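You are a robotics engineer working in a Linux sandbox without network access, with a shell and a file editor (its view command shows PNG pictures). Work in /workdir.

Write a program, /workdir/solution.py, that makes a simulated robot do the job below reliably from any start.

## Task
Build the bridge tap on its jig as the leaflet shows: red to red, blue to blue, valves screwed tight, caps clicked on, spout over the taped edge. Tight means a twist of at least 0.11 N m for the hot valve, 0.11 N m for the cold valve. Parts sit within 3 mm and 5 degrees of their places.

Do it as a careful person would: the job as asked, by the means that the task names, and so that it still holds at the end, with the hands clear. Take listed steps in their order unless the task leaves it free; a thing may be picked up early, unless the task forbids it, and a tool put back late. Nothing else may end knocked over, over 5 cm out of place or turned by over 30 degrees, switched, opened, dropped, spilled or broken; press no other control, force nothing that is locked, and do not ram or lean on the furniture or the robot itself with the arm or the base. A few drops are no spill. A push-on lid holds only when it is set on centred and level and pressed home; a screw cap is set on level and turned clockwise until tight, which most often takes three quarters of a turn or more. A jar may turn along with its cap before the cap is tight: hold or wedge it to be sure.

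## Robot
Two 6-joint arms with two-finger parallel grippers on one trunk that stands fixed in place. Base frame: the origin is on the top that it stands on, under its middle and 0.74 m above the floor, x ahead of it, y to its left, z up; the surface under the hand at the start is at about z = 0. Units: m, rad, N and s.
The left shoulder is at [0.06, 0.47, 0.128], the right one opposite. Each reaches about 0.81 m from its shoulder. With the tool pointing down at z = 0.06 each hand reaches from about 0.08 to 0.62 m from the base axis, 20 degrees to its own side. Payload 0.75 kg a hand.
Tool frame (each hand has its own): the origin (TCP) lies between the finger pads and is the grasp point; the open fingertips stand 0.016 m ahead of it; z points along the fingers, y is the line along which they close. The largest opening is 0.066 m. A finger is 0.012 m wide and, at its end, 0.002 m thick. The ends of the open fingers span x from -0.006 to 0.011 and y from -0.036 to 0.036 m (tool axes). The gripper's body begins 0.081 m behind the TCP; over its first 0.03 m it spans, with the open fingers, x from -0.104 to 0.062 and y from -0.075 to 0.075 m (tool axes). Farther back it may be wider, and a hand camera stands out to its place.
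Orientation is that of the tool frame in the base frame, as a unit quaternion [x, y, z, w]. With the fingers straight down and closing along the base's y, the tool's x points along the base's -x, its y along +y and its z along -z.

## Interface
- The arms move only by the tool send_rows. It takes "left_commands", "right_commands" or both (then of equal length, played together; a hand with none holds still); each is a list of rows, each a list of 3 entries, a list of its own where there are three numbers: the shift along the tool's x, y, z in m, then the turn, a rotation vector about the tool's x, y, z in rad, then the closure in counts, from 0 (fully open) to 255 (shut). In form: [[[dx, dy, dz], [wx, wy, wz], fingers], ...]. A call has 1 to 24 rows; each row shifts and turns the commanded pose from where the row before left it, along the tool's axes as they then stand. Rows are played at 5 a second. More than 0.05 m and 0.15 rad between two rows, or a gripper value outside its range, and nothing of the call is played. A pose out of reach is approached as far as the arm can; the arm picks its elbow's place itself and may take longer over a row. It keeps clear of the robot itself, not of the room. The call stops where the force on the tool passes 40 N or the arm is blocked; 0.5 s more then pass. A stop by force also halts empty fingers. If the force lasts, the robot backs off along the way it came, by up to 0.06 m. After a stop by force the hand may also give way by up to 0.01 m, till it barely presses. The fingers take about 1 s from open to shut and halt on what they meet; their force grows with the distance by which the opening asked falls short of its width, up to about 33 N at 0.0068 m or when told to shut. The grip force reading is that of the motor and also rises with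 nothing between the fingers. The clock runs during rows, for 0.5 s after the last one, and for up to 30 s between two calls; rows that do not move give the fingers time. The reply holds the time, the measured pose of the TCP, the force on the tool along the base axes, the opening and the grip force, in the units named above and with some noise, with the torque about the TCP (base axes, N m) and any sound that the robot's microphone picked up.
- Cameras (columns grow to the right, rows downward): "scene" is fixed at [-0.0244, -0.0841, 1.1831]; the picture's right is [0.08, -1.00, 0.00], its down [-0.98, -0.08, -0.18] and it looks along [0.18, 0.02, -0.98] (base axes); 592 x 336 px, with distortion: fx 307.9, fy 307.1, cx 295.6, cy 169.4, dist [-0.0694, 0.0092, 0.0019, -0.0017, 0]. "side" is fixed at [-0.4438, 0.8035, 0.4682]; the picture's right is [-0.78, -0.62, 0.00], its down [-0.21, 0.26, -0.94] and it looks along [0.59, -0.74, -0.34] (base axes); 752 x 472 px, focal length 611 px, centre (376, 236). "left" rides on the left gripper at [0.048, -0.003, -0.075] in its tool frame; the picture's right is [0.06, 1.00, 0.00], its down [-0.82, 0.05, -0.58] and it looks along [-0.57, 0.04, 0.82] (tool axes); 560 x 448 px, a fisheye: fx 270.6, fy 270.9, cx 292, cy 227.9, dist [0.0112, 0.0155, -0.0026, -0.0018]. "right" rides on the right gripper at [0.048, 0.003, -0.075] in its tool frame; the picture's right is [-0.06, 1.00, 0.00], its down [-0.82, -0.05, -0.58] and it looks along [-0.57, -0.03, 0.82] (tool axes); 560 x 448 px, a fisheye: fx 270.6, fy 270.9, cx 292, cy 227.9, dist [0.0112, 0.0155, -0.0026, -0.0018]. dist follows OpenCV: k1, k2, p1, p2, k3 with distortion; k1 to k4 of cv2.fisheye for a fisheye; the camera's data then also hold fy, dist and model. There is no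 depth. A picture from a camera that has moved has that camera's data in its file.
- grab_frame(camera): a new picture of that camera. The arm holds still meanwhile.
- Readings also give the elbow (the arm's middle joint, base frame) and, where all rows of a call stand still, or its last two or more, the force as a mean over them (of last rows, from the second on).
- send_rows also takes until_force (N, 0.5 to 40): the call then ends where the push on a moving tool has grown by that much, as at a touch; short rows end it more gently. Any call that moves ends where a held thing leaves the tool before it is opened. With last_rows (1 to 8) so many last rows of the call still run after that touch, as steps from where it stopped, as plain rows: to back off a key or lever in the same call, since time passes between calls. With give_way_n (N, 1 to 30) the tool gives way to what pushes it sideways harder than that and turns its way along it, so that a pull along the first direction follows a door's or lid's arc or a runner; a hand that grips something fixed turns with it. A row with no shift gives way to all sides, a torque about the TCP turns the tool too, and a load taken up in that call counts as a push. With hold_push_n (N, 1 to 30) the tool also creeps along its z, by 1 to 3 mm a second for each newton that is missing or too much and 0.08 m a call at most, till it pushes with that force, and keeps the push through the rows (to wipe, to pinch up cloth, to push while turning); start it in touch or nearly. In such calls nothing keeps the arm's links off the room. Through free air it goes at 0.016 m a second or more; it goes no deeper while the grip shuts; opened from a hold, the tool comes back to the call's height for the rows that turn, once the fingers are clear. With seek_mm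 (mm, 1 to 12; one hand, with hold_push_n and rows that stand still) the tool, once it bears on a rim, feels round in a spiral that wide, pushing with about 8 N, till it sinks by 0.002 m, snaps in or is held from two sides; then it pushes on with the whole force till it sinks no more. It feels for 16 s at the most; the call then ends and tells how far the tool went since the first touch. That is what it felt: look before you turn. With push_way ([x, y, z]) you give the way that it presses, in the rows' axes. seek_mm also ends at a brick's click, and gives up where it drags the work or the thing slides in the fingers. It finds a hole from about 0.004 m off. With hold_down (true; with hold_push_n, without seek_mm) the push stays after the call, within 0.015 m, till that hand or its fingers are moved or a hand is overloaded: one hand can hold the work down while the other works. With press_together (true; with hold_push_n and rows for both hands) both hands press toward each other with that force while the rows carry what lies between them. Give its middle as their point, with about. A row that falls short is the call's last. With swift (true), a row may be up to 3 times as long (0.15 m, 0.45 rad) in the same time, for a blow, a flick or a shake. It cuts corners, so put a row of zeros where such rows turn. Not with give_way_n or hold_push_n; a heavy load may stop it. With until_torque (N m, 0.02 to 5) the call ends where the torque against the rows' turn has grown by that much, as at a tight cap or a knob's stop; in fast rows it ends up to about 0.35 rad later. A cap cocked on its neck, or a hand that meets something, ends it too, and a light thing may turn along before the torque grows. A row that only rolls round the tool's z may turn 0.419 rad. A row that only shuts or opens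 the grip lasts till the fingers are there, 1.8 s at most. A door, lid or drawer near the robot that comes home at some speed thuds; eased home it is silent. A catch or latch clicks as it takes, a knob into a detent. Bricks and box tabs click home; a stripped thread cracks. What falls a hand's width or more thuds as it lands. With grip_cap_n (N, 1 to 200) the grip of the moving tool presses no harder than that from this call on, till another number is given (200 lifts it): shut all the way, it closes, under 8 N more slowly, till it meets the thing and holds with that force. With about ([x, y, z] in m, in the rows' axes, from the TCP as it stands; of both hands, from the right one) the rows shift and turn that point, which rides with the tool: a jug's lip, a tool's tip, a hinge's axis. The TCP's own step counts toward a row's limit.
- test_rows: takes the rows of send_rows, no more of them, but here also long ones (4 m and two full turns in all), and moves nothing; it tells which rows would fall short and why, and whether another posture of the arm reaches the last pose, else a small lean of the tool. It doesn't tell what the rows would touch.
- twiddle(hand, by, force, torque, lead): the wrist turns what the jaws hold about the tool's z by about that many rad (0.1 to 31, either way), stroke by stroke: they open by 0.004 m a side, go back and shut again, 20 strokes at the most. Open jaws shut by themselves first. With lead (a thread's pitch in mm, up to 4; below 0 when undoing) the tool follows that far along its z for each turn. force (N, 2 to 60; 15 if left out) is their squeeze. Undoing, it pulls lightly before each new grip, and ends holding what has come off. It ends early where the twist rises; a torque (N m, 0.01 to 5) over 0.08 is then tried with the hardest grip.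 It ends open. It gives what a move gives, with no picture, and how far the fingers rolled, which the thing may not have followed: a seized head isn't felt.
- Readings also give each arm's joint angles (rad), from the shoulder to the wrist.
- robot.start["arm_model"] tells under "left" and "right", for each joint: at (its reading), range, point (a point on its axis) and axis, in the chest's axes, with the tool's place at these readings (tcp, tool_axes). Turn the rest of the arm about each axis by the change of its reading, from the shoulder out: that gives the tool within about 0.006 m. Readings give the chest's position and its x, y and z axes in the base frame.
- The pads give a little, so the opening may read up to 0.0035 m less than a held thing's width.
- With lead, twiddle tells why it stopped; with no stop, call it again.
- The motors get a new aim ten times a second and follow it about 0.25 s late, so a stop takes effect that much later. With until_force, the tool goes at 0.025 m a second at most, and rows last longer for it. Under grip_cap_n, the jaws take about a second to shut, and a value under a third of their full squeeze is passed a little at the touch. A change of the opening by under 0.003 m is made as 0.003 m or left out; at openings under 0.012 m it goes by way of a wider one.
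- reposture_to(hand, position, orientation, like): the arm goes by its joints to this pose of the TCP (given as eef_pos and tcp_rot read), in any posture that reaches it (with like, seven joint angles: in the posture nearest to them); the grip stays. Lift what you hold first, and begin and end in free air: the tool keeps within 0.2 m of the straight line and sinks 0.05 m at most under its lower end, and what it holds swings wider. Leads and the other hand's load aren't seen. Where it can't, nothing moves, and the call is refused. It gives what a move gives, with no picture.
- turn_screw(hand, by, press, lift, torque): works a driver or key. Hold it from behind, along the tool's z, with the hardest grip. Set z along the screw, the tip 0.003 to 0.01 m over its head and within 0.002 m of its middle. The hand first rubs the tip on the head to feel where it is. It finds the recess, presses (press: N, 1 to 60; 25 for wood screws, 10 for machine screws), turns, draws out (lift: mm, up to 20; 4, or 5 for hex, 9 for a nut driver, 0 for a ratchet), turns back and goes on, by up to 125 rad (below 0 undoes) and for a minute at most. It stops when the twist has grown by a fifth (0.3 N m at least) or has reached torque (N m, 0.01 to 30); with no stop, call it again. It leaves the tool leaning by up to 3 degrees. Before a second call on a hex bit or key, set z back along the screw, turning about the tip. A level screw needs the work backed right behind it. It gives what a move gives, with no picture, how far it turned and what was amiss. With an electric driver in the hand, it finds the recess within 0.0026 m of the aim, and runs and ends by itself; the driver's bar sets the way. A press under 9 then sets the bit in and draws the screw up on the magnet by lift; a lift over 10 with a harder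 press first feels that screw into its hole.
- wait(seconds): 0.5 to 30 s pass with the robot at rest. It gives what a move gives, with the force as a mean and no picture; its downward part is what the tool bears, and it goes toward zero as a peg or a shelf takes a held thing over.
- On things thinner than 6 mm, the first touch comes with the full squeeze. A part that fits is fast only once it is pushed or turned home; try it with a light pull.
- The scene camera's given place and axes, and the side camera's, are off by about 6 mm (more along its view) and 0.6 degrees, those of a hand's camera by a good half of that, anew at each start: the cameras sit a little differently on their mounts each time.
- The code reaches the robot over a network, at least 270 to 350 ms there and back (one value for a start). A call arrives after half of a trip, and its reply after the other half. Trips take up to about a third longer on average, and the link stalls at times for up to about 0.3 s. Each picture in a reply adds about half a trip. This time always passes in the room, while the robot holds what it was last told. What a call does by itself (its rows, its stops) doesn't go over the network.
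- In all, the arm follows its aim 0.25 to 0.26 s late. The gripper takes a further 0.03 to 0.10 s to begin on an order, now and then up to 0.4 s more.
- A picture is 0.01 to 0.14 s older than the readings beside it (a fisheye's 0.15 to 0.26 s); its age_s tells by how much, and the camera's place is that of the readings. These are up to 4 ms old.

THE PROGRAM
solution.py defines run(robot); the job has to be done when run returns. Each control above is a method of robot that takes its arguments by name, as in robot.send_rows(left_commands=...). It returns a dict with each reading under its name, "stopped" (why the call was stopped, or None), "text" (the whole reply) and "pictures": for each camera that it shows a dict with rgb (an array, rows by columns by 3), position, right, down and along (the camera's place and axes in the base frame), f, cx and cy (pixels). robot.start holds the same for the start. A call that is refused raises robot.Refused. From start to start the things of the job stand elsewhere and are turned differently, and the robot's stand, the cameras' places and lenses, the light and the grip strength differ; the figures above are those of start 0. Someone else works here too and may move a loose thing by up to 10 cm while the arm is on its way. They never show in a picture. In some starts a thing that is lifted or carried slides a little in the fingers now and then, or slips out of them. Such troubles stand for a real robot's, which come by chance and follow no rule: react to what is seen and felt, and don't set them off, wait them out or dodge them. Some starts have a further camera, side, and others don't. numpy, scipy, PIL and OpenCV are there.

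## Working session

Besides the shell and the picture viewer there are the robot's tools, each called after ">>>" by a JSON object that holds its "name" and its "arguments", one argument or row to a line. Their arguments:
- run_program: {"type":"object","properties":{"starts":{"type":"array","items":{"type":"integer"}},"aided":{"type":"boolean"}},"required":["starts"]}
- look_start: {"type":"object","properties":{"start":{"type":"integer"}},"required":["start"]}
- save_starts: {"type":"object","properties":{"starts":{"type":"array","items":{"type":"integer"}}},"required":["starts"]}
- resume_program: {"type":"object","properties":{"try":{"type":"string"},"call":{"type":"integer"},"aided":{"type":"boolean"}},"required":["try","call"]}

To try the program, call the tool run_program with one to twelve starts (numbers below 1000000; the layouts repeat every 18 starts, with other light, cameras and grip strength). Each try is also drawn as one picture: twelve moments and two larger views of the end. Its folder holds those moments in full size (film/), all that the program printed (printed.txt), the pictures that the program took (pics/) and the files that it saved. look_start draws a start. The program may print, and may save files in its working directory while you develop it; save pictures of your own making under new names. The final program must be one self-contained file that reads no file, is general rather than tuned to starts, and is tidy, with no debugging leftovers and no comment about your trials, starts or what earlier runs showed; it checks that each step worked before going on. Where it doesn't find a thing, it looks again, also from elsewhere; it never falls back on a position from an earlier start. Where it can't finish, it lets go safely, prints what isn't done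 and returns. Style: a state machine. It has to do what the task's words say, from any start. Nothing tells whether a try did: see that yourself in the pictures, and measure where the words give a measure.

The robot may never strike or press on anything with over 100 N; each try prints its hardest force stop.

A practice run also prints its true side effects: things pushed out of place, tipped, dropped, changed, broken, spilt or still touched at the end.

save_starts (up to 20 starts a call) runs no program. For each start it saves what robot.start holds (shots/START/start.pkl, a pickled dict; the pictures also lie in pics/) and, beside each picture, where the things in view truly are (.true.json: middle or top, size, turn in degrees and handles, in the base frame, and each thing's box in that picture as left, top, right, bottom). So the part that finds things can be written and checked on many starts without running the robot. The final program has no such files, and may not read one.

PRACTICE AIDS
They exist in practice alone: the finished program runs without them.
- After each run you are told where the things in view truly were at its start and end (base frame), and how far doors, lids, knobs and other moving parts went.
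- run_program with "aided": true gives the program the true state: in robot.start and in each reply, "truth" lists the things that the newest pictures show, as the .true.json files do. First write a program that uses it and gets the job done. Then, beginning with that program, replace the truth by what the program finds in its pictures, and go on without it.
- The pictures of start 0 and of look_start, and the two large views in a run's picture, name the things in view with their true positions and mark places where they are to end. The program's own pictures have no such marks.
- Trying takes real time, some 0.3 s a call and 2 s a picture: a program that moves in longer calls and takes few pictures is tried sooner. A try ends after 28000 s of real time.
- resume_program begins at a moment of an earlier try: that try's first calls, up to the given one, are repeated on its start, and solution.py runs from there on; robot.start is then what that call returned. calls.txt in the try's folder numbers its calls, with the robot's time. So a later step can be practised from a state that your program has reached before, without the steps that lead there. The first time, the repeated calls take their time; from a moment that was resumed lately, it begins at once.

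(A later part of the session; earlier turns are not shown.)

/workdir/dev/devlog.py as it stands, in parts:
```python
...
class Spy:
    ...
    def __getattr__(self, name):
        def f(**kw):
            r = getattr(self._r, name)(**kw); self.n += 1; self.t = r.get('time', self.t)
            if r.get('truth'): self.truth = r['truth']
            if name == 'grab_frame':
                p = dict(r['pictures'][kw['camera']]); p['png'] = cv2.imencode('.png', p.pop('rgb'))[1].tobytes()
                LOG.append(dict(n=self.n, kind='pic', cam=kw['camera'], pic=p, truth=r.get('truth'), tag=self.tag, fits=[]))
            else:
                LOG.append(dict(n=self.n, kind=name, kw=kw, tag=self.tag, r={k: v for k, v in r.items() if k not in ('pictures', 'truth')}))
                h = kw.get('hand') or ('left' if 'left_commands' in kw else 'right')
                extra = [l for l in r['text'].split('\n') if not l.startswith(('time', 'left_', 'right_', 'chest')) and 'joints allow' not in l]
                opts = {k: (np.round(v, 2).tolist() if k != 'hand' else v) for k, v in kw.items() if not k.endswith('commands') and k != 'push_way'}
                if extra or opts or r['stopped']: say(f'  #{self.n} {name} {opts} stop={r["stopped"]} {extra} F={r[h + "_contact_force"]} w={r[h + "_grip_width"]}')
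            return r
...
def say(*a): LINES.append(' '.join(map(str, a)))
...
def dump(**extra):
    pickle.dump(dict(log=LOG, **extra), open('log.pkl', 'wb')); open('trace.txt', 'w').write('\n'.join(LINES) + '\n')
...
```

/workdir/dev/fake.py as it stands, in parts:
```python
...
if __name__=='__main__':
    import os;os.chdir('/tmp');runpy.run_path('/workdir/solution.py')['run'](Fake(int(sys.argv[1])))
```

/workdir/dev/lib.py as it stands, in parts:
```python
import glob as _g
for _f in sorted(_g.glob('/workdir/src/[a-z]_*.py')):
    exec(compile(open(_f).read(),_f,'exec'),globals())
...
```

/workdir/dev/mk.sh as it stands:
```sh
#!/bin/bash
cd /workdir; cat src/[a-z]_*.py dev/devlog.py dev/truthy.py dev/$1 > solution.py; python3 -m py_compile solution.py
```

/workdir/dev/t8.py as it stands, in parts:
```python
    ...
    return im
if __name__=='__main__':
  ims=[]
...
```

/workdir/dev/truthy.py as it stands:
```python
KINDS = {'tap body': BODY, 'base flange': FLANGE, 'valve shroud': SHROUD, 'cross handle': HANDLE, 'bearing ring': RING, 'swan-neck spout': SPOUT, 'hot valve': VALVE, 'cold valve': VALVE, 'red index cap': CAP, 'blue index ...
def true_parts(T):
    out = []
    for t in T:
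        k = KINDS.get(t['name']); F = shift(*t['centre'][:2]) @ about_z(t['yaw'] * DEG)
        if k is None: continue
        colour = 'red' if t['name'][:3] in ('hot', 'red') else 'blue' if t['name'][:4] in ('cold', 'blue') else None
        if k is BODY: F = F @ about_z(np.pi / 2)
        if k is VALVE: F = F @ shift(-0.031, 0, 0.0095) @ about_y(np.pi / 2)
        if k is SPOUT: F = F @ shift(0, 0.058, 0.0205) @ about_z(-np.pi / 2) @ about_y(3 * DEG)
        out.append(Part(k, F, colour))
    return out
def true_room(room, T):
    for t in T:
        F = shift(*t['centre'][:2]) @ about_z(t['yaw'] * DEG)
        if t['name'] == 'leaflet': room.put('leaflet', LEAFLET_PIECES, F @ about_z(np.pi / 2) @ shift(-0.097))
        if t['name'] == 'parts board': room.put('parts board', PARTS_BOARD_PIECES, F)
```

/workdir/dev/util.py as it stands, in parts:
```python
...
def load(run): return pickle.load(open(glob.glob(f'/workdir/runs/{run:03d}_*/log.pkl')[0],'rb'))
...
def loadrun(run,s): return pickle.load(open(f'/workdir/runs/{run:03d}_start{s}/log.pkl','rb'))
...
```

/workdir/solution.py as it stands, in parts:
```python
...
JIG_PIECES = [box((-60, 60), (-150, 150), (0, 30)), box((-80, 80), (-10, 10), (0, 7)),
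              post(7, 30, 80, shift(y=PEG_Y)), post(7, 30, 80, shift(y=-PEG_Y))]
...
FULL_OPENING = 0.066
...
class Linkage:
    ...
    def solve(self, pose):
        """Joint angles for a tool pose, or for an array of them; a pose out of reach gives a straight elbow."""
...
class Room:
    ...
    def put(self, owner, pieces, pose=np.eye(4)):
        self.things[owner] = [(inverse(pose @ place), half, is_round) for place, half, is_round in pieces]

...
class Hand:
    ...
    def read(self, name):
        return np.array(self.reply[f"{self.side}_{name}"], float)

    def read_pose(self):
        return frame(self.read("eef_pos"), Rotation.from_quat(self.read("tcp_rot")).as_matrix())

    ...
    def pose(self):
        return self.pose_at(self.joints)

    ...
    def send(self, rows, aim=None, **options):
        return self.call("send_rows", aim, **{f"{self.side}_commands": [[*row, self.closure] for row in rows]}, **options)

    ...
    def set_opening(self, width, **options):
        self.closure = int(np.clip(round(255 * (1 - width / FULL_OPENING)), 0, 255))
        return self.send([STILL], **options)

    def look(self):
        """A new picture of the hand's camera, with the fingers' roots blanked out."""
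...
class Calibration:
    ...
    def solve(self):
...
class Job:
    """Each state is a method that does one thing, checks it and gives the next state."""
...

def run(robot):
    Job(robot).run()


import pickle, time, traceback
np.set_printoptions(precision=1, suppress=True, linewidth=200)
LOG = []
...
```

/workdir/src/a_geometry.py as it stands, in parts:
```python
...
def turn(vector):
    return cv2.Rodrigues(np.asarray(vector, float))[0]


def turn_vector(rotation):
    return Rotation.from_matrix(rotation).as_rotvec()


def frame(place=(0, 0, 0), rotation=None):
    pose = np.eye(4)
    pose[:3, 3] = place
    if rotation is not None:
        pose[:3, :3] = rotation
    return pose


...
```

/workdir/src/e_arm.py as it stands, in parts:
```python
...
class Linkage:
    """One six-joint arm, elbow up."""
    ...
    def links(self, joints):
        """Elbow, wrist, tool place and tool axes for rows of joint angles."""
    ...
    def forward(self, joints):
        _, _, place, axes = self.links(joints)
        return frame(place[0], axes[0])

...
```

```bash
cd /workdir/dev && cat > mkexp.py <<'E'
# usage: mkexp.py run start call expfile  -> solution.py that resumes with calibrated hands (for runs without snapshots)
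import sys,pickle,base64,glob,numpy as np
from util import *
run,s,call,exp=int(sys.argv[1]),int(sys.argv[2]),int(sys.argv[3]),sys.argv[4]
D=loadrun(run,s);L=D['log'];st=pickle.load(open(f'/workdir/shots/{s}/start.pkl','rb'))
st={k:v for k,v in st.items() if k!='truth'}
st['pictures']={k:{**p,'rgb':np.zeros((8,8,3),np.uint8)} for k,p in st['pictures'].items()}
err={}
for e in L:
    if 'errors' in e and e['n']>40: err[e['cam']]=e['errors']
blob=base64.b64encode(pickle.dumps(dict(start=st,errors=err,jig=D['jig']))).decode()
src=''.join(open(f).read() for f in sorted(glob.glob('/workdir/src/[a-z]_*.py')))+open('devlog.py').read()+open('truthy.py').read()
src+=f'''
import base64
SAVED=pickle.loads(base64.b64decode("{blob}"))
def resumed(robot):
    spy=Spy(robot);now=robot.start;spy.start=SAVED['start'];job=Job(spy);job.jig=SAVED['jig'];job.room.put('jig',JIG_PIECES,job.jig)
    for h in job.hands:
        h.errors=SAVED['errors'][h.side];h.reply=now;h.joints=h.linkage.solve(h.read_pose());h.closure=int(255*(1-h.opening/FULL_OPENING))
    return job
'''+open(exp).read()+'''
def run(robot):
    try: experiment(resumed(robot))
    except Exception as e: say(traceback.format_exc()[-900:]); print('ENDED', repr(e))
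    dump()
'''
open('/workdir/solution.py','w').write(src);compile(src,'s','exec')
E
cat > exp4.py <<'E'
def experiment(job):
    h=job.hands[0];rb=job.robot
    def tv():
        t=[t for t in rb.truth if t['name']=='hot valve']
        return (t[0]['centre'],t[0]['foot_top_z'],t[0]['yaw'],t[0]['tilt']) if t else None
    def rep(tag):
        say(tag,'t%.0f'%rb.t,'q6 %.3f'%h.joints[5],'tz %.3f'%h.read('wrist_torque')[2],'w %.1f'%(h.opening*1e3),'F',h.read('contact_force'),'p',h.pose[:3,3]*1e3,tv())
    def roll(a,step=0.4,**o):
        n=int(abs(a)/step)+1
        return h.send([[[0,0,0],[0,0,a/n]]]*n,**o)
    h.look();rep('start');home=h.pose
    sense=h.linkage.sense
    for stroke in range(6):
        h.set_opening(0.034)
        roll(-2.7-sense*h.joints[5]);h.look();rep('back')
        h.set_opening(0);rep('shut')
        stop=None
        while sense*h.joints[5]<2.0 and not stop:
            stop=roll(0.78,until_torque=0.06);rep('  roll')
        if stop:
            for k in range(40):
                roll(0.04);rep('    fine')
                if 'crack' in h.reply['text'] or sense*h.joints[5]>2.8: break
                if k==5 and abs(h.read('wrist_torque')[2])<0.07: break
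            if k>5: break
    h.set_opening(0.034);h.look();rep('end')
E
python3 mkexp.py 9 0 152 exp4.py
```

```text
(no output)
```

>>> {"name": "resume_program", "arguments": {
  "try": "009_start0",
  "call": 152,
  "aided": true
}}

```text
start 0: the program ran to its end; ended at 492 s after 84 calls; force stops 0; side effects: none; picture: runs/010_start0/film.png
truly, at the start (base frame, m): tap body middle [0.386, 0.35, 0.061], turned -87.0 degrees; base flange middle [0.139, 0.264, 0.008], turned 154.0 degrees; valve shroud middle [0.065, 0.078, 0.012], turned 46.0 degrees; cross handle middle [0.169, -0.023, 0.008], turned 148.0 degrees; base flange middle [0.144, 0.162, 0.008], turned -130.0 degrees; valve shroud middle [0.416, 0.004, 0.012], turned -153.0 degrees; cross handle middle [0.035, -0.281, 0.008], turned -93.0 degrees; bearing ring middle [0.082, 0.352, 0.005], turned -122.0 degrees; swan-neck spout middle [0.23, -0.311, 0.116], turned -97.0 degrees; hot valve middle [0.408, -0.157, 0.01], turned 30.0 degrees; red index cap middle [0.455, -0.379, 0.007], turned -109.0 degrees; cold valve middle [0.181, 0.065, 0.01], turned -98.0 degrees; blue index cap middle [0.427, 0.063, 0.007], turned -105.0 degrees; parts board middle [0.255, -0.259, 0.025], turned -97.0 degrees; leaflet middle [0.601, 0.118, 0.133], turned -88.0 degrees
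truly, at the end (base frame, m): tap body middle [0.29, 0.05, 0.107], turned -90.0 degrees; base flange middle [0.29, 0.14, 0.038], turned 158.0 degrees; valve shroud middle [0.065, 0.078, 0.012], turned 46.0 degrees; cross handle middle [0.169, -0.023, 0.008], turned 148.0 degrees; base flange middle [0.29, -0.04, 0.038], turned -121.0 degrees; valve shroud middle [0.416, 0.004, 0.012], turned -153.0 degrees; cross handle middle [0.035, -0.281, 0.008], turned -93.0 degrees; bearing ring middle [0.082, 0.352, 0.005], turned -122.0 degrees; swan-neck spout middle [0.23, -0.311, 0.116], turned -97.0 degrees; hot valve middle [0.29, 0.14, 0.156], turned -165.0 degrees; red index cap middle [0.455, -0.379, 0.007], turned -109.0 degrees; cold valve middle [0.181, 0.065, 0.01], turned -98.0 degrees; blue index cap middle [0.427, 0.063, 0.007], turned -105.0 degrees; leaflet middle [0.601, 0.118, 0.133], turned -88.0 degrees; parts board middle [0.255, -0.259, 0.025], turned -97.0 degrees
```

```bash
cd /workdir && sed "s/send_rows {'until_torque': 0.06}//" runs/010_start0/trace.txt | grep -v "stop=None" | cut -c1-200
```

```text
start t0 q6 0.000 tz 0.010 w 36.3 F [ 0.5 -2.3 -1. ] p [293.1 139.9 161.1] ([0.29, 0.14, 0.162], [0.131, 0.193], -148.0, 0)
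back t394 q6 2.688 tz -0.010 w 33.3 F [-0.2 -2.5 -0.9] p [293.4 137.7 161.6] ([0.29, 0.14, 0.162], [0.131, 0.193], -148.0, 0)
shut t396 q6 2.694 tz -0.050 w 20.5 F [-0.9  1.6 -0.7] p [292.  138.7 162.2] ([0.291, 0.14, 0.162], [0.131, 0.193], -148.0, 1)
  roll t397 q6 1.930 tz 0.040 w 20.5 F [ 1.  -0.7 -0.2] p [292.2 138.6 162.5] ([0.291, 0.14, 0.162], [0.131, 0.193], 168.0, 1)
  roll t398 q6 1.149 tz -0.010 w 20.5 F [ 0.3 -2.9 -0.5] p [292.  138.3 162.6] ([0.291, 0.14, 0.162], [0.131, 0.193], 123.0, 1)
  roll t399 q6 0.372 tz 0.040 w 20.5 F [ 0.3 -4.  -1. ] p [291.6 137.8 162.6] ([0.29, 0.14, 0.162], [0.131, 0.193], 79.0, 0)
  roll t400 q6 -0.409 tz 0.040 w 20.5 F [ 1.  -3.5 -0.5] p [291.5 137.5 162.5] ([0.29, 0.14, 0.162], [0.131, 0.193], 34.0, 0)
  roll t402 q6 -1.190 tz 0.010 w 20.5 F [-1.9 -0.6  0.1] p [291.3 137.5 162.6] ([0.291, 0.14, 0.162], [0.131, 0.193], -11.0, 0)
  roll t403 q6 -1.968 tz 0.020 w 20.5 F [-0.5  0.3 -0.2] p [291.1 137.8 162.5] ([0.291, 0.139, 0.162], [0.131, 0.193], -56.0, 0)
  roll t404 q6 -2.749 tz 0.030 w 20.5 F [-1.3  0.   1. ] p [290.9 138.  162.4] ([0.291, 0.139, 0.162], [0.131, 0.193], -101.0, 1)
back t409 q6 2.697 tz 0.000 w 33.3 F [ 2.4 -2.5  1.6] p [293.4 136.6 163. ] ([0.29, 0.14, 0.16], [0.129, 0.191], -102.0, 0)
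shut t411 q6 2.706 tz 0.000 w 18.2 F [ 1.1 -2.   0.1] p [291.7 137.4 163.5] ([0.291, 0.14, 0.16], [0.129, 0.191], -109.0, 0)
  roll t412 q6 1.933 tz 0.050 w 18.2 F [-1.2 -1.   0.4] p [291.4 137.4 163.4] ([0.291, 0.14, 0.16], [0.129, 0.191], -153.0, 0)
  roll t413 q6 1.155 tz 0.010 w 18.2 F [-2.2  1.1 -0.1] p [290.8 137.9 163.3] ([0.291, 0.14, 0.16], [0.129, 0.191], 162.0, 0)
  roll t415 q6 0.372 tz 0.010 w 18.2 F [-1.3  2.6 -0.8] p [291.1 138.6 163.4] ([0.291, 0.14, 0.16], [0.129, 0.191], 117.0, 1)
  roll t416 q6 -0.410 tz 0.010 w 18.2 F [-0.1 -0.2 -0.2] p [291.4 138.9 163.4] ([0.291, 0.139, 0.16], [0.129, 0.191], 73.0, 1)
  roll t417 q6 -1.183 tz 0.010 w 18.2 F [ 0.4 -1.5  0.1] p [291.8 138.7 163.6] ([0.29, 0.14, 0.16], [0.129, 0.191], 28.0, 0)
  roll t418 q6 -1.962 tz 0.020 w 18.2 F [-0.2 -1.  -0.2] p [291.4 138.3 163.5] ([0.29, 0.14, 0.16], [0.129, 0.191], -17.0, 0)
  roll t420 q6 -2.743 tz 0.030 w 18.2 F [ 0.9 -2.2  0.6] p [290.8 137.5 163.5] ([0.289, 0.14, 0.16], [0.129, 0.191], -62.0, 1)
back t424 q6 2.685 tz -0.010 w 34.0 F [ 0.8 -0.7 -0.6] p [293.1 137.  163.7] ([0.29, 0.14, 0.158], [0.127, 0.189], -62.0, 0)
shut t426 q6 2.691 tz -0.010 w 18.2 F [ 0.6 -3.5  0. ] p [291.8 137.6 163.9] ([0.291, 0.14, 0.159], [0.128, 0.19], -49.0, 0)
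  roll t428 q6 1.930 tz 0.010 w 18.2 F [-0.9 -0.5 -0.1] p [291.3 137.4 163.8] ([0.291, 0.14, 0.159], [0.127, 0.19], -93.0, 0)
  roll t429 q6 1.140 tz 0.050 w 18.2 F [-1.9  0.9 -0.4] p [291.4 137.8 163.8] ([0.292, 0.14, 0.158], [0.127, 0.19], -138.0, 1)
  roll t430 q6 0.366 tz 0.050 w 18.2 F [-2.8  2.7  0. ] p [291.5 138.2 164.2] ([0.291, 0.14, 0.158], [0.127, 0.19], 177.0, 1)
  roll t431 q6 -0.411 tz 0.050 w 18.2 F [ 0.9 -0.9 -0.8] p [291.7 138.4 164.2] ([0.291, 0.139, 0.158], [0.127, 0.19], 133.0, 1)
  roll t432 q6 -1.194 tz 0.030 w 18.2 F [ 1.  -1.7 -0.2] p [291.8 138.5 164.2] ([0.291, 0.14, 0.158], [0.127, 0.19], 88.0, 0)
  roll t434 q6 -1.974 tz 0.020 w 18.2 F [ 1.6 -1.9  1.2] p [291.4 138.2 164.1] ([0.29, 0.14, 0.158], [0.127, 0.189], 43.0, 0)
  roll t435 q6 -2.755 tz 0.010 w 18.2 F [ 0.9 -3.  -0.3] p [291.  137.6 163.6] ([0.29, 0.14, 0.158], [0.127, 0.189], -2.0, 0)
back t440 q6 2.694 tz 0.010 w 34.0 F [ 2.1 -2.7  0.8] p [293.7 136.8 164.9] ([0.29, 0.14, 0.157], [0.126, 0.188], -3.0, 0)
shut t442 q6 2.695 tz -0.010 w 18.2 F [ 0.9 -3.3  2. ] p [291.9 137.3 165.3] ([0.291, 0.14, 0.157], [0.126, 0.188], 11.0, 1)
  roll t443 q6 1.935 tz 0.040 w 18.2 F [-1.   0.7  0. ] p [291.6 137.2 165. ] ([0.291, 0.14, 0.157], [0.126, 0.188], -33.0, 1)
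  roll t444 q6 1.154 tz 0.070 w 18.2 F [-1.8  3.2 -0.3] p [291.6 138.  164.9] ([0.292, 0.14, 0.157], [0.126, 0.188], -78.0, 1)
  roll t446 q6 0.371 tz 0.020 w 18.2 F [-0.5  1.2 -0.1] p [291.8 138.5 164.9] ([0.292, 0.14, 0.157], [0.125, 0.188], -123.0, 1)
  #42  stop=stopped in row 2 (left hand): the torque grew by the amount asked; the commanded pose is now the measured one ['stopped in row 2 (left hand): the torque grew by the amount asked; the comma
  roll t447 q6 -0.237 tz -0.210 w 18.2 F [-0.7 -0.7  0.4] p [291.8 138.8 164.8] ([0.291, 0.14, 0.157], [0.125, 0.188], -159.0, 1)
    fine t448 q6 -0.242 tz 0.150 w 18.2 F [-2.1  1.8  0.2] p [291.8 138.9 164.7] ([0.291, 0.14, 0.157], [0.125, 0.188], -159.0, 1)
    fine t449 q6 -0.277 tz 0.270 w 18.2 F [-1.4  0.4 -0.3] p [291.8 138.9 164.6] ([0.291, 0.14, 0.156], [0.125, 0.188], -160.0, 1)
    fine t450 q6 -0.315 tz 0.220 w 18.2 F [-2.1  1.2 -0.3] p [291.7 138.9 164.6] ([0.291, 0.14, 0.156], [0.125, 0.188], -162.0, 1)
    fine t451 q6 -0.355 tz 0.220 w 18.2 F [-1.5  2.5 -0.4] p [291.7 138.9 164.6] ([0.291, 0.14, 0.156], [0.125, 0.188], -165.0, 1)
    fine t452 q6 -0.390 tz 0.290 w 18.2 F [-1.6  0.6  0.2] p [291.7 138.9 164.6] ([0.291, 0.14, 0.156], [0.125, 0.188], -166.0, 1)
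    fine t453 q6 -0.427 tz 0.360 w 18.2 F [-1.5  1.3 -0.7] p [291.6 138.8 164.6] ([0.291, 0.14, 0.156], [0.125, 0.187], -166.0, 0)
    fine t454 q6 -0.453 tz 0.420 w 18.5 F [-2.1  0.  -0.4] p [291.5 138.8 164.6] ([0.291, 0.14, 0.156], [0.125, 0.187], -166.0, 0)
    fine t455 q6 -0.497 tz 0.440 w 18.5 F [-1.9  3.4 -1.1] p [291.7 139.4 164.6] ([0.291, 0.14, 0.156], [0.125, 0.187], -166.0, 0)
    fine t456 q6 -0.545 tz 0.410 w 18.8 F [-2.2  4.2  1.9] p [291.7 139.7 164.5] ([0.291, 0.14, 0.156], [0.125, 0.187], -166.0, 0)
    fine t458 q6 -0.579 tz 0.430 w 18.8 F [-2.3  3.9  4.4] p [291.7 139.9 164.5] ([0.291, 0.14, 0.156], [0.125, 0.187], -166.0, 0)
    fine t458 q6 -0.622 tz 0.420 w 19.1 F [-3.   4.2  5.2] p [291.7 140.3 164.5] ([0.291, 0.14, 0.156], [0.125, 0.187], -166.0, 0)
    fine t460 q6 -0.666 tz 0.390 w 19.5 F [-1.   2.4  5.2] p [291.8 140.7 164.4] ([0.291, 0.14, 0.156], [0.125, 0.187], -166.0, 1)
    fine t460 q6 -0.709 tz 0.360 w 19.5 F [-2.4  4.8  6.1] p [291.9 141.  164.4] ([0.291, 0.14, 0.156], [0.125, 0.187], -166.0, 1)
    fine t462 q6 -0.752 tz 0.270 w 19.5 F [-3.2  6.5  2.3] p [292.  141.4 164.4] ([0.291, 0.14, 0.156], [0.125, 0.187], -166.0, 1)
    fine t463 q6 -0.811 tz -0.050 w 16.8 F [-3.6 13.3  0.1] p [293.5 144.5 164.6] ([0.291, 0.139, 0.157], [0.125, 0.188], -165.0, 1)
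    fine t464 q6 -0.848 tz 0.000 w 14.2 F [-0.6  8.4  2.9] p [294.1 145.7 164.4] ([0.291, 0.139, 0.157], [0.125, 0.188], -165.0, 1)
    fine t465 q6 -0.890 tz -0.030 w 13.9 F [-1.8 10.2  3.3] p [294.5 146.  164.4] ([0.291, 0.139, 0.157], [0.125, 0.188], -165.0, 1)
    fine t466 q6 -0.928 tz -0.030 w 13.5 F [-1.8  9.7  2.6] p [295.  146.3 164.3] ([0.291, 0.139, 0.157], [0.125, 0.188], -165.0, 1)
    fine t467 q6 -0.967 tz 0.040 w 13.2 F [-2.5 11.7  4. ] p [295.2 146.5 164.3] ([0.291, 0.139, 0.157], [0.125, 0.188], -165.0, 1)
    fine t468 q6 -1.006 tz 0.110 w 12.9 F [-2.  11.7  3.4] p [295.4 146.7 164.3] ([0.291, 0.139, 0.157], [0.125, 0.188], -165.0, 1)
    fine t469 q6 -1.042 tz 0.120 w 12.9 F [-2.7 11.8  4. ] p [295.5 146.8 164.3] ([0.291, 0.139, 0.157], [0.125, 0.188], -165.0, 0)
    fine t470 q6 -1.087 tz 0.110 w 12.5 F [-2.2 12.4  2.8] p [295.1 146.9 164.3] ([0.29, 0.139, 0.157], [0.125, 0.188], -165.0, 0)
    fine t471 q6 -1.132 tz -0.020 w 0.0 F [ 0.  13.4  5. ] p [298.3 150.4 163.6] ([0.291, 0.139, 0.157], [0.125, 0.188], -165.0, 0)
    fine t472 q6 -1.167 tz 0.000 w 0.0 F [ 0.1 12.5  3.1] p [298.5 150.2 163.6] ([0.29, 0.139, 0.157], [0.125, 0.188], -165.0, 0)
    fine t473 q6 -1.203 tz 0.060 w 0.0 F [ 0.3 10.6 -0.2] p [298.4 149.9 163.7] ([0.29, 0.139, 0.157], [0.126, 0.188], -165.0, 0)
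    fine t474 q6 -1.249 tz 0.070 w 0.0 F [1.4 9.6 0.4] p [298.9 149.7 164.1] ([0.29, 0.139, 0.157], [0.126, 0.188], -165.0, 0)
    fine t475 q6 -1.293 tz 0.010 w 0.0 F [ 1.8 10.   0.9] p [299.2 149.4 164.1] ([0.289, 0.139, 0.157], [0.126, 0.188], -165.0, 0)
    fine t476 q6 -1.330 tz 0.040 w 0.0 F [ 1.8 10.5  0.8] p [299.2 149.2 164.1] ([0.289, 0.139, 0.157], [0.126, 0.188], -165.0, 1)
    fine t477 q6 -1.368 tz 0.080 w 0.0 F [3.2 8.9 1.8] p [299.6 148.8 164.2] ([0.289, 0.139, 0.157], [0.126, 0.188], -165.0, 1)
    fine t478 q6 -1.410 tz 0.000 w 0.0 F [ 3.9  7.6 -0.3] p [300.3 148.3 164. ] ([0.289, 0.139, 0.157], [0.126, 0.188], -165.0, 1)
    fine t479 q6 -1.446 tz 0.010 w 0.0 F [4.  8.2 0. ] p [300.2 148.1 164.1] ([0.289, 0.139, 0.157], [0.126, 0.188], -165.0, 1)
    fine t480 q6 -1.491 tz -0.020 w 0.0 F [2.7 7.1 0.4] p [300.1 147.9 164.2] ([0.288, 0.139, 0.157], [0.126, 0.188], -165.0, 1)
    fine t481 q6 -1.525 tz -0.010 w 0.0 F [ 3.8  7.2 -0.3] p [300.  147.7 164.5] ([0.288, 0.139, 0.157], [0.126, 0.188], -165.0, 2)
    fine t482 q6 -1.561 tz -0.010 w 0.0 F [ 3.   7.  -0.5] p [300.1 147.3 164.5] ([0.287, 0.139, 0.157], [0.126, 0.188], -165.0, 2)
    fine t483 q6 -1.608 tz 0.040 w 0.0 F [4.6 4.6 0.1] p [300.1 146.9 164.5] ([0.287, 0.14, 0.157], [0.126, 0.188], -165.0, 2)
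    fine t484 q6 -1.644 tz -0.050 w 0.0 F [7.1 5.3 1.6] p [300.5 146.5 164.5] ([0.287, 0.14, 0.157], [0.126, 0.188], -165.0, 2)
    fine t485 q6 -1.685 tz 0.060 w 0.0 F [6.7 3.9 0.3] p [300.7 146.1 164.4] ([0.287, 0.14, 0.157], [0.126, 0.188], -165.0, 2)
    fine t486 q6 -1.720 tz 0.190 w 0.0 F [8.5 0.7 0. ] p [301.  145.7 164.4] ([0.287, 0.14, 0.157], [0.126, 0.189], -165.0, 2)
    fine t487 q6 -1.755 tz 0.180 w 0.0 F [10.2 -0.9  0. ] p [301.5 145.  164.3] ([0.287, 0.14, 0.157], [0.126, 0.189], -165.0, 2)
    fine t488 q6 -1.796 tz 0.190 w 0.0 F [10.5 -3.3  0.3] p [302.  144.4 164.4] ([0.287, 0.14, 0.157], [0.126, 0.189], -165.0, 2)
end t491 q6 -1.804 tz -0.040 w 34.0 F [0.4 0.2 0.6] p [305.  144.9 163.9] ([0.29, 0.14, 0.156], [0.125, 0.187], -165.0, 0)
```

```bash
cd /workdir && grep -il -E "click|sound|thud|crack" runs/009*/trace.txt runs/010*/trace.txt; grep -h -o -E ".{60}(click|sound|thud|crack).{80}" runs/009*/trace.txt | head; tail -42 runs/009_start4/trace.txt | cut -c1-200; cd dev; python3 -c "
import pickle
for s in (0,1,5):
    st=pickle.load(open(f'/workdir/shots/{s}/start.pkl','rb'));print(list(st.keys()));print(st['text'][:150])
from util import *
for s in (0,1,2):
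  for e in loadrun(9,s)['log']:
    if e['tag'].startswith('insert:index') and e['kind']=='send_rows' and 'seek_mm' in e['kw']:
        print(s,e['n'],[k for k in e['r'] if not k.startswith(('left','right','chest'))],[l for l in e['r']['text'].split('\n') if not l.startswith(('left','right','chest','time'))])
"
```

```text
runs/009_start2/trace.txt
  width 20.5 F [ 0.7  0.4 -2.9]
[142 t=331] align:valve (red)
  #143 fit valve 0.65 n=144 sur=1.3 d=[-1.  -0.1  1. ] r=[ 0.9 -0.  -0.7]
  #143 fit assembly 0.72 n=151 sur=0.8 d=[-0.2 -0.8 -0.2] r=[ 0. -0.  0.]
  settle 4x [ 0.  -0.6 -4.8]
[148 t=339] insert:valve (red)
  #149 send_rows {'hold_push_n': 6, 'seek_mm': 4} stop=None ['the right tool went since the first touch: [-0.001, 0.0012, -0.003]'] F=[6.7, 14.8, 10.0] w=0.0205
  foot-seat [-0.4  3.8  3.6] lean 3.7
[151 t=361] screw:valve (red)
  #157 fit assembly 0.72 n=399 sur=0.6 d=[ 0.2  0.2 -0.1] r=[-0.  -0.1  0. ]
  settle 4x [ 1.1 -0.7 -2.3]
  #163 twiddle {'hand': 'left', 'by': 20, 'force': 15, 'torque': 0.25, 'lead': 1.5} stop=the grip shut on nothing ['fingers rolled: 5.76', 'strokes: 3', 'stopped: the grip shut on nothing'] F=[-3.3, -
[165 t=438] check:valve (red)
  TRUTH hot valve [290. 140. 160.] [0.129, 0.191] yaw -103.0 tilt 0 seat [296.3 138.  125. ]
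[166 t=438] plan:valve (blue)
  right tilt 90 price 5.1 final False
[166 t=438] approach:valve (blue)
  #172 fit valve 0.79 n=151 sur=0.8 d=[ 5.7 -1.3 -0.2] r=[-0.  -0.2 -0.5]
[172 t=456] grasp:valve (blue)
  settle 2x [-0.3  1.7 -4.3]
  settle 3x [-1.6 -1.6 -4.2]
  #181 send_rows {} stop=stopped in row 4 (right hand): the held thing left the tool; the commanded pose is now the measured one ['stopped in row 4 (right hand): the held thing left the tool; the comm
  width 0.0 F [-0.7 -0.5 -1.3]
[181 t=471] set_down:valve (blue)
  #184 fit valve 0.08 n=52 sur=0.7 d=[1.2 1.  1.2] r=[-0.8  0.9  0.1]
  settle 0x [ 0.5  0.3 -0.1]
[188 t=488] plan:valve (blue)
  left tilt 55f price 1.4 final True
[188 t=488] approach:valve (blue)
  #194 fit valve 0.08 n=127 sur=3.9 d=[-29.1  -2.7   1.8] r=[-0.1 -0.1  1.4]
Traceback (most recent call last):
  File "solution.py", line 1406, in run
    try: job.run()
         ~~~~~~~^^
  File "solution.py", line 1119, in run
    state = state()
  File "solution.py", line 1358, in g
    r = f()
  File "solution.py", line 1207, in approach
    raise Trouble(f"the {part.kind.name} is not where it was")
<run_path>.Trouble: the valve is not where it was

['stopped', 'text', 'time', 'left_eef_pos', 'left_tcp_rot', 'left_contact_force', 'left_wrist_torque', 'left_grip_width', 'left_gripper_force', 'left_joint angles', 'left_elbow', 'right_eef_pos', 'right_tcp_rot', 'right_contact_force', 'right_wrist_torque', 'right_grip_width', 'right_gripper_force', 'right_joint angles', 'right_elbow', 'chest position', 'chest axes', 'pictures', 'arm_model']
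time: 0.0
left_eef_pos: [0.2723, 0.1008, 0.2919]
left_tcp_rot: [0.001, 1.0, 0.004, -0.003]
left_contact_force: [0.1, 0.2, -0.5]
left_wrist_torque: [0.
['stopped', 'text', 'time', 'left_eef_pos', 'left_tcp_rot', 'left_contact_force', 'left_wrist_torque', 'left_grip_width', 'left_gripper_force', 'left_joint angles', 'left_elbow', 'right_eef_pos', 'right_tcp_rot', 'right_contact_force', 'right_wrist_torque', 'right_grip_width', 'right_gripper_force', 'right_joint angles', 'right_elbow', 'chest position', 'chest axes', 'pictures', 'arm_model']
time: 0.0
left_eef_pos: [0.3972, 0.4704, 0.3072]
left_tcp_rot: [0.001, 1.0, -0.001, -0.005]
left_contact_force: [0.0, 0.5, -0.6]
left_wrist_torque: [0
['stopped', 'text', 'time', 'left_eef_pos', 'left_tcp_rot', 'left_contact_force', 'left_wrist_torque', 'left_grip_width', 'left_gripper_force', 'left_joint angles', 'left_elbow', 'right_eef_pos', 'right_tcp_rot', 'right_contact_force', 'right_wrist_torque', 'right_grip_width', 'right_gripper_force', 'right_joint angles', 'right_elbow', 'chest position', 'chest axes', 'pictures', 'arm_model']
time: 0.0
left_eef_pos: [0.3425, 0.0928, 0.2662]
left_tcp_rot: [0.001, 1.0, 0.005, -0.004]
left_contact_force: [-0.6, -0.5, -0.5]
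left_wrist_torque: [
0 333 ['stopped', 'text', 'time', 'the left tool went since the first touch'] ['the left tool went since the first touch: [-0.0014, 0.0011, -0.0004]']
0 355 ['stopped', 'text', 'time', 'the left tool went since the first touch', 'stopped in row 3 (left hand)'] ['the left tool went since the first touch: [-0.0005, -0.0035, -0.0057]', 'stopped in row 3 (left hand): it sank and bears again, or is held from two sides; the commanded pose is now the measured one']
1 311 ['stopped', 'text', 'time', 'the left tool went since the first touch', 'heard', 'stopped in row 3 (left hand)'] ['the left tool went since the first touch: [-0.0003, 0.0006, -0.0053]', 'heard: snap', 'stopped in row 3 (left hand): it sank and bears again, or is held from two sides; the commanded pose is now the measured one']
1 336 ['stopped', 'text', 'time', 'the right tool went since the first touch', 'heard', 'stopped in row 3 (right hand)'] ['the right tool went since the first touch: [-0.0005, -0.0003, -0.0048]', 'heard: snap', 'stopped in row 3 (right hand): it sank and bears again, or is held from two sides; the commanded pose is now the measured one']
2 287 ['stopped', 'text', 'time', 'the left tool went since the first touch', 'stopped in row 3 (left hand)'] ['the left tool went since the first touch: [-0.0005, 0.0014, -0.005]', 'stopped in row 3 (left hand): it sank and bears again, or is held from two sides; the commanded pose is now the measured one']
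2 310 ['stopped', 'text', 'time', 'the right tool went since the first touch'] ['the right tool went since the first touch: [0.0008, -0.0026, -0.0041]']
```

```bash
cd /workdir/dev && grep -h -o -E ".{0,60}(click|sound|thud|crack).{0,60}" ../runs/009*/trace.txt | head -3; cat > t11.py <<'E'
from lib import *
def replay(run,s):
    L=loadrun(run,s)['log'];st=pickle.load(open(f'/workdir/shots/{s%18}/start.pkl','rb'))
    out=[]
    for h in ('left','right'):
        lk=Linkage(st['arm_model'][h],np.array(st['chest position']))
        rp=lambda r:frame(r[h+'_eef_pos'],Rotation.from_quat(r[h+'_tcp_rot']).as_matrix())
        C=rp(st);q0=lk.solve(C);valid=True
        for e in L:
            if e['kind']=='pic': continue
            kw=e['kw'];r=e['r']
            if kw.get('hand')==h: C=rp(r);q0=lk.solve(C);continue
            if h+'_commands' not in kw: continue
            aims=[lk.solve(C)]
            for row in kw[h+'_commands']:
                C=C@frame(row[0],turn(row[1]));aims.append(lk.solve(C))
            q=lk.solve(rp(r));special=bool(r['stopped']) or 'hold_push_n' in kw
            out.append(dict(h=h,n=e['n'],tag=e['tag'],aims=np.array(aims),q0=q0,q=q,special=special,lk=lk,F=r[h+'_contact_force'],t=r['time']))
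            if special: C=rp(r)
            q0=q
    return out
if __name__=='__main__':
    O=replay(9,0)
    for o in O:
        if 222<o['n']<243 or 311<o['n']<333:
            print(o['h'][0],o['n'],o['tag'][:8],len(o['aims'])-1,'daim',((o['aims'][-1]-o['aims'][0])*1e3).round().astype(int),'dq',((o['q']-o['q0'])*1e3).round().astype(int),'aim-q',((o['aims'][-1]-o['q'])*1e3).round().astype(int),'q',o['q'][1:3].round(2))
E
python3 t11.py
```

```text
  #312 send_rows {} stop=None ['heard: thud, thud'] F=[-4.1, -5.6, -4.2] w=0.0339
l 223 approach 20 daim [-1226  -440   117    15   480  -175] dq [-1218  -440   110   -12   480  -166] aim-q [-16 -29  -3   2  -6   1] q [-0.41  1.75]
l 314 approach 1 daim [0 0 0 0 0 0] dq [-6 -9  3  4  7 -2] aim-q [ -6  -7 -14   1  -5  -4] q [-0.43  1.76]
l 315 approach 18 daim [1262  451 -259  -38 -447  468] dq [1253  445 -254  -23 -446  458] aim-q [  3  -1 -19 -14  -7   7] q [0.01 1.5 ]
l 316 approach 17 daim [ 419  496  -82   -6 -150  154] dq [ 432  511 -103   -7 -159  161] aim-q [-10 -15   1 -13   3   0] q [0.53 1.4 ]
l 318 grasp:in 4 daim [-12  35  57   7 -78  -7] dq [-12  32  64   5 -76  -6] aim-q [-10 -12  -5 -12   0  -1] q [0.56 1.46]
l 319 grasp:in 4 daim [  1 -22 -13   2   9  -1] dq [  0   0 -14   4   9   0] aim-q [ -9 -34  -4 -14   0  -2] q [0.56 1.45]
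l 320 grasp:in 3 daim [  0 -12   1  -5  -9  -2] dq [ 0 -4  2 -3 -7 -5] aim-q [ -9 -41  -5 -17  -1   1] q [0.55 1.45]
l 321 grasp:in 4 daim [  0  37  29   5 -41   6] dq [  0  11  26   0 -39   6] aim-q [ -8 -15  -1 -12  -4   1] q [0.56 1.48]
l 322 grasp:in 3 daim [  2 -22 -13   0   9  -6] dq [ 4 -2 -2  3 -2  0] aim-q [-11 -34 -12 -14   7  -5] q [0.56 1.48]
l 323 grasp:in 3 daim [-3  4 -4 -4  2 -3] dq [ 0  1 -9 -2  7 -6] aim-q [-13 -30  -7 -17   2  -2] q [0.56 1.47]
l 324 grasp:in 1 daim [0 0 0 0 0 0] dq [ 0  0 -2  0  2  0] aim-q [-13 -31  -5 -16   0  -2] q [0.56 1.46]
l 325 grasp:in 4 daim [  2 -67 -61   1 118   0] dq [ -3 -49 -55   0 112  -1] aim-q [ -8 -49 -11 -16   5   0] q [0.51 1.41]
l 326 bring:in 17 daim [-455 -334  -54    9  393 -461] dq [-460 -353  -45    2  390 -458] aim-q [ -3 -30 -21  -9   8  -4] q [0.16 1.37]
l 328 align:in 5 daim [ 11  23  59  -4 -57   8] dq [ 12   0  52   0 -48  11] aim-q [ -4  -7 -13 -13  -1  -6] q [0.16 1.42]
l 329 align:in 3 daim [-5  2 -5 -3 -7 -6] dq [ -4   1   1  -5 -13 -14] aim-q [ -5  -6 -20 -10   5   2] q [0.16 1.42]
l 330 align:in 3 daim [ 5  1 -2  5  9  8] dq [ 4  7 -5  6 10 13] aim-q [ -4 -12 -16 -11   4  -4] q [0.17 1.41]
l 331 align:in 3 daim [-6 -3 13 -5 -9 -5] dq [ -2   0  15  -1 -12  -4] aim-q [ -8 -14 -18 -15   7  -5] q [0.17 1.43]
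l 332 align:in 3 daim [  2   0 -13  -3   9   3] dq [ 0  0 -5  0  5  0] aim-q [ -6 -15 -26 -18  11  -2] q [0.17 1.42]
r 224 approach 1 daim [0 0 0 0 0 0] dq [ -2 -15   8  -1   3   0] aim-q [ 36  -9  -7 -25   2  29] q [-0.42  1.76]
r 225 approach 14 daim [ 708  646 -300  -73 -533  300] dq [ 733  621 -290  -76 -526  312] aim-q [ 12  17 -18 -21  -5  17] q [0.2  1.47]
r 226 approach 13 daim [ 491  420 -203  -42 -354  208] dq [ 502  431 -219  -63 -353  223] aim-q [ 1  6 -1  0 -6  2] q [0.63 1.25]
r 228 grasp:va 4 daim [-14  62 -15  13 -46 -11] dq [-11  63 -15  16 -49  -8] aim-q [-2  5 -1 -2 -3 -1] q [0.69 1.23]
r 229 grasp:va 4 daim [ -1 -22   1  -1   9  -3] dq [ 0 -2  0 -1  5  3] aim-q [ -3 -15   1  -3   0  -6] q [0.69 1.23]
r 230 grasp:va 4 daim [ -1 -13   1   1  -2  -6] dq [ -4   0   0   8  -3 -19] aim-q [  0 -28   2 -10   1   7] q [0.69 1.23]
r 231 grasp:va 4 daim [ -2  47 -20  -6 -28  10] dq [ -2   7  -5  -9 -30  10] aim-q [ -1  12 -14  -7   3   7] q [0.7  1.23]
r 232 grasp:va 3 daim [  5   4 -10   5   9   0] dq [  5   7 -19   3  14   3] aim-q [ 0  9 -5 -5 -2  4] q [0.71 1.21]
r 233 grasp:va 3 daim [-5  0 13 -5 -9 -5] dq [-4  5  3 -9 -5  1] aim-q [-2  5  5 -1 -5 -3] q [0.71 1.21]
r 234 grasp:va 1 daim [0 0 0 0 0 0] dq [0 1 3 0 1 0] aim-q [-2  4  2 -2 -6 -3] q [0.71 1.22]
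r 235 grasp:va 4 daim [  0 -79 -70   9 114 -13] dq [ -2 -37 -63   9 108 -16] aim-q [ -1 -37  -5  -2   0   0] q [0.67 1.15]
r 236 bring:va 15 daim [ 143 -478  200   68  274 -205] dq [ 141 -502  203   67  263 -208] aim-q [  2 -13  -9  -1  10   4] q [0.17 1.35]
r 238 align:va 5 daim [-12  25  59  14 -56  -6] dq [-11   1  57  18 -50  -8] aim-q [ 1 12 -7 -6  4  6] q [0.17 1.41]
r 239 align:va 3 daim [ 0 16 -7 -5 -1  5] dq [ 0 12  0 -9 -1 10] aim-q [  2  16 -14  -2   4   1] q [0.19 1.41]
r 240 align:va 3 daim [ 0  4 -6  5  1 -5] dq [ 0  6 -7  4  2 -8] aim-q [  1  14 -14  -1   3   4] q [0.19 1.41]
r 241 align:va 3 daim [ 0  0  0  0 -6  5] dq [ 1  2 -3  2 -5  6] aim-q [  1  13 -11  -3   2   3] q [0.19 1.4 ]
r 242 align:va 3 daim [ 0  0  0 -5  9 -5] dq [ 0  3 -2 -9 10 -4] aim-q [ 1 10 -9  1  1  1] q [0.2 1.4]
r 312 approach 17 daim [-504 -415   73   -5  259 -183] dq [-501 -417   57    3  260 -181] aim-q [ -6 -22  12  -1  -2  -5] q [0.1  1.47]
r 313 approach 17 daim [-1143  -503   268    -8   327  -414] dq [-1172  -505   279    11   319  -444] aim-q [ 23 -20   1 -20   5  24] q [-0.41  1.75]
```

```bash
cd /workdir/dev && cat > t12.py <<'E'
from t11 import *
def jac(lk,q):
    P=lk.forward(q);return np.stack([np.r_[(lk.forward(q+1e-6*e)[:3,3]-P[:3,3]),turn_vector(lk.forward(q+1e-6*e)[:3,:3]@P[:3,:3].T)]/1e-6 for e in np.eye(6)],1)
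rows=[]
for s in (0,1,2,4):
    L={e['n']:e for e in loadrun(9,s)['log']};O=replay(9,s)
    for o in O:
        r=L[o['n']]['r'];h=o['h'];o['W']=np.r_[r[h+'_contact_force'],r[h+'_wrist_torque']];o['tau']=-jac(o['lk'],o['q']).T@o['W'];o['s']=s
        o['w']=r[h+'_grip_width']
    for a,b in zip(O,O[1:]):
        if a['h']==b['h'] and not a['special'] and not b['special'] and b['tag'][:5] in('grasp','align','screw') and np.abs(b['q']-a['q']).max()<0.1:
            rows.append((s,a['h'],(b['aims'][-1]-b['q'])-(a['aims'][-1]-a['q']),b['tau']-a['tau']))
    rows_all=globals().setdefault('ALL',[]);rows_all+=O
de=np.array([r[2] for r in rows]);dt=np.array([r[3] for r in rows])
for j in range(6):
    k=(de[:,j]@dt[:,j])/(de[:,j]@de[:,j]);print(j,'K %.1f'%k,'sd de %.1f'%(de[:,j].std()*1e3),'resid mrad %.1f'%((de[:,j]-dt[:,j]/k).std()*1e3),'corr %.2f'%np.corrcoef(de[:,j],dt[:,j])[0,1])
import matplotlib
E
python3 t12.py 2>&1 | tail -9
```

```text
1 K 41.4 sd de 10.9 resid mrad 27.2 corr 0.38
2 K 69.1 sd de 5.6 resid mrad 16.3 corr 0.33
3 K 7.6 sd de 3.4 resid mrad 23.8 corr 0.14
4 K 56.0 sd de 4.8 resid mrad 11.0 corr 0.40
5 K 2.7 sd de 4.6 resid mrad 15.9 corr 0.28
Traceback (most recent call last):
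  File "/workdir/dev/t12.py", line 17, in <module>
    import matplotlib
ModuleNotFoundError: No module named 'matplotlib'
```

```bash
cd /workdir/dev && cat > t12.py <<'E'
from t11 import *
R=[[] for _ in range(6)]
for s in (0,1,2,4):
    O=replay(9,s)
    for j in range(6):
        last=None
        for o in O:
            if o['special'] or (last and last['h']!=o['h']) or o['tag'][:6] in('insert','screw:'): last=None;continue
            if last and np.abs(o['q']-last['q']).max()>0.25: last=None
            dq=o['q'][j]-o['q0'][j];A=o['aims'][:,j]
            if abs(dq)>0.005 and np.abs(o['q']-o['q0']).max()<0.25:
                d=np.sign(dq);ext=A[-3:].max() if d>0 else A[-3:].min()
                cur=dict(h=o['h'],q=o['q'],d=d,e=ext-o['q'][j],big=abs(dq))
                if last and last['d']!=d:
                    el,wr,tc,_=o['lk'].links(o['q']);sh=o['lk'].shoulder
                    R[j].append((s,o['h']=='left',d*(cur['e']-last['e'])/2*1e3,np.hypot(*(wr[0]-sh)[:2]),np.hypot(*(wr[0]-el[0])[:2]),np.hypot(*(tc[0]-wr[0])[:2]),cur['big']))
                last=cur
for j in range(6):
    X=np.array(R[j]);print('joint',j,len(X),'P %.1f sd %.1f'%(X[:,2].mean(),X[:,2].std()),[('%.1f'%X[(X[:,0]==s)&(X[:,1]==h),2].mean()) for s in (0,1,2,4) for h in (1,0) if ((X[:,0]==s)&(X[:,1]==h)).any()])
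    if j in(1,2,4):
        c={1:3,2:4,4:5}[j];o=np.argsort(X[:,c])
        print('   ',[('%.2f'%X[i,c].mean(),'%.1f'%X[i,2].mean(),'%.1f'%X[i,2].std()) for i in np.array_split(o,7)])
E
python3 t12.py 2>&1 | tail -12
```

```text
joint 0 38 P 1.6 sd 1.3 ['0.8', '2.7', '1.7', '1.3', '2.0', '1.9', '0.7']
joint 1 85 P 18.0 sd 4.4 ['17.3', '18.3', '18.1', '17.2', '16.0', '19.9', '19.1', '20.4']
    [('0.22', '13.6', '2.0'), ('0.24', '13.0', '3.5'), ('0.29', '17.7', '2.8'), ('0.36', '19.6', '1.8'), ('0.42', '20.1', '1.9'), ('0.48', '21.2', '3.5'), ('0.55', '21.3', '4.5')]
joint 2 205 P 5.8 sd 2.3 ['5.5', '6.5', '5.5', '6.1', '7.7', '5.8', '5.5', '4.4']
    [('0.21', '6.6', '1.6'), ('0.23', '7.2', '1.7'), ('0.26', '6.3', '1.6'), ('0.27', '5.8', '2.4'), ('0.29', '4.9', '2.7'), ('0.30', '4.6', '2.6'), ('0.30', '5.2', '2.1')]
joint 3 117 P 1.0 sd 1.8 ['0.7', '1.3', '0.5', '0.7', '1.4', '1.0', '1.0', '1.2']
joint 4 202 P 3.2 sd 2.3 ['3.4', '3.3', '4.0', '4.1', '1.9', '2.7', '3.5', '2.5']
    [('0.01', '3.7', '2.5'), ('0.01', '3.1', '1.7'), ('0.02', '3.4', '2.3'), ('0.03', '3.1', '2.6'), ('0.07', '3.9', '2.5'), ('0.10', '2.3', '1.9'), ('0.16', '2.8', '1.7')]
joint 5 147 P 0.4 sd 2.3 ['0.1', '1.6', '0.3', '0.6', '-0.3', '0.5', '-0.2', '0.6']
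```

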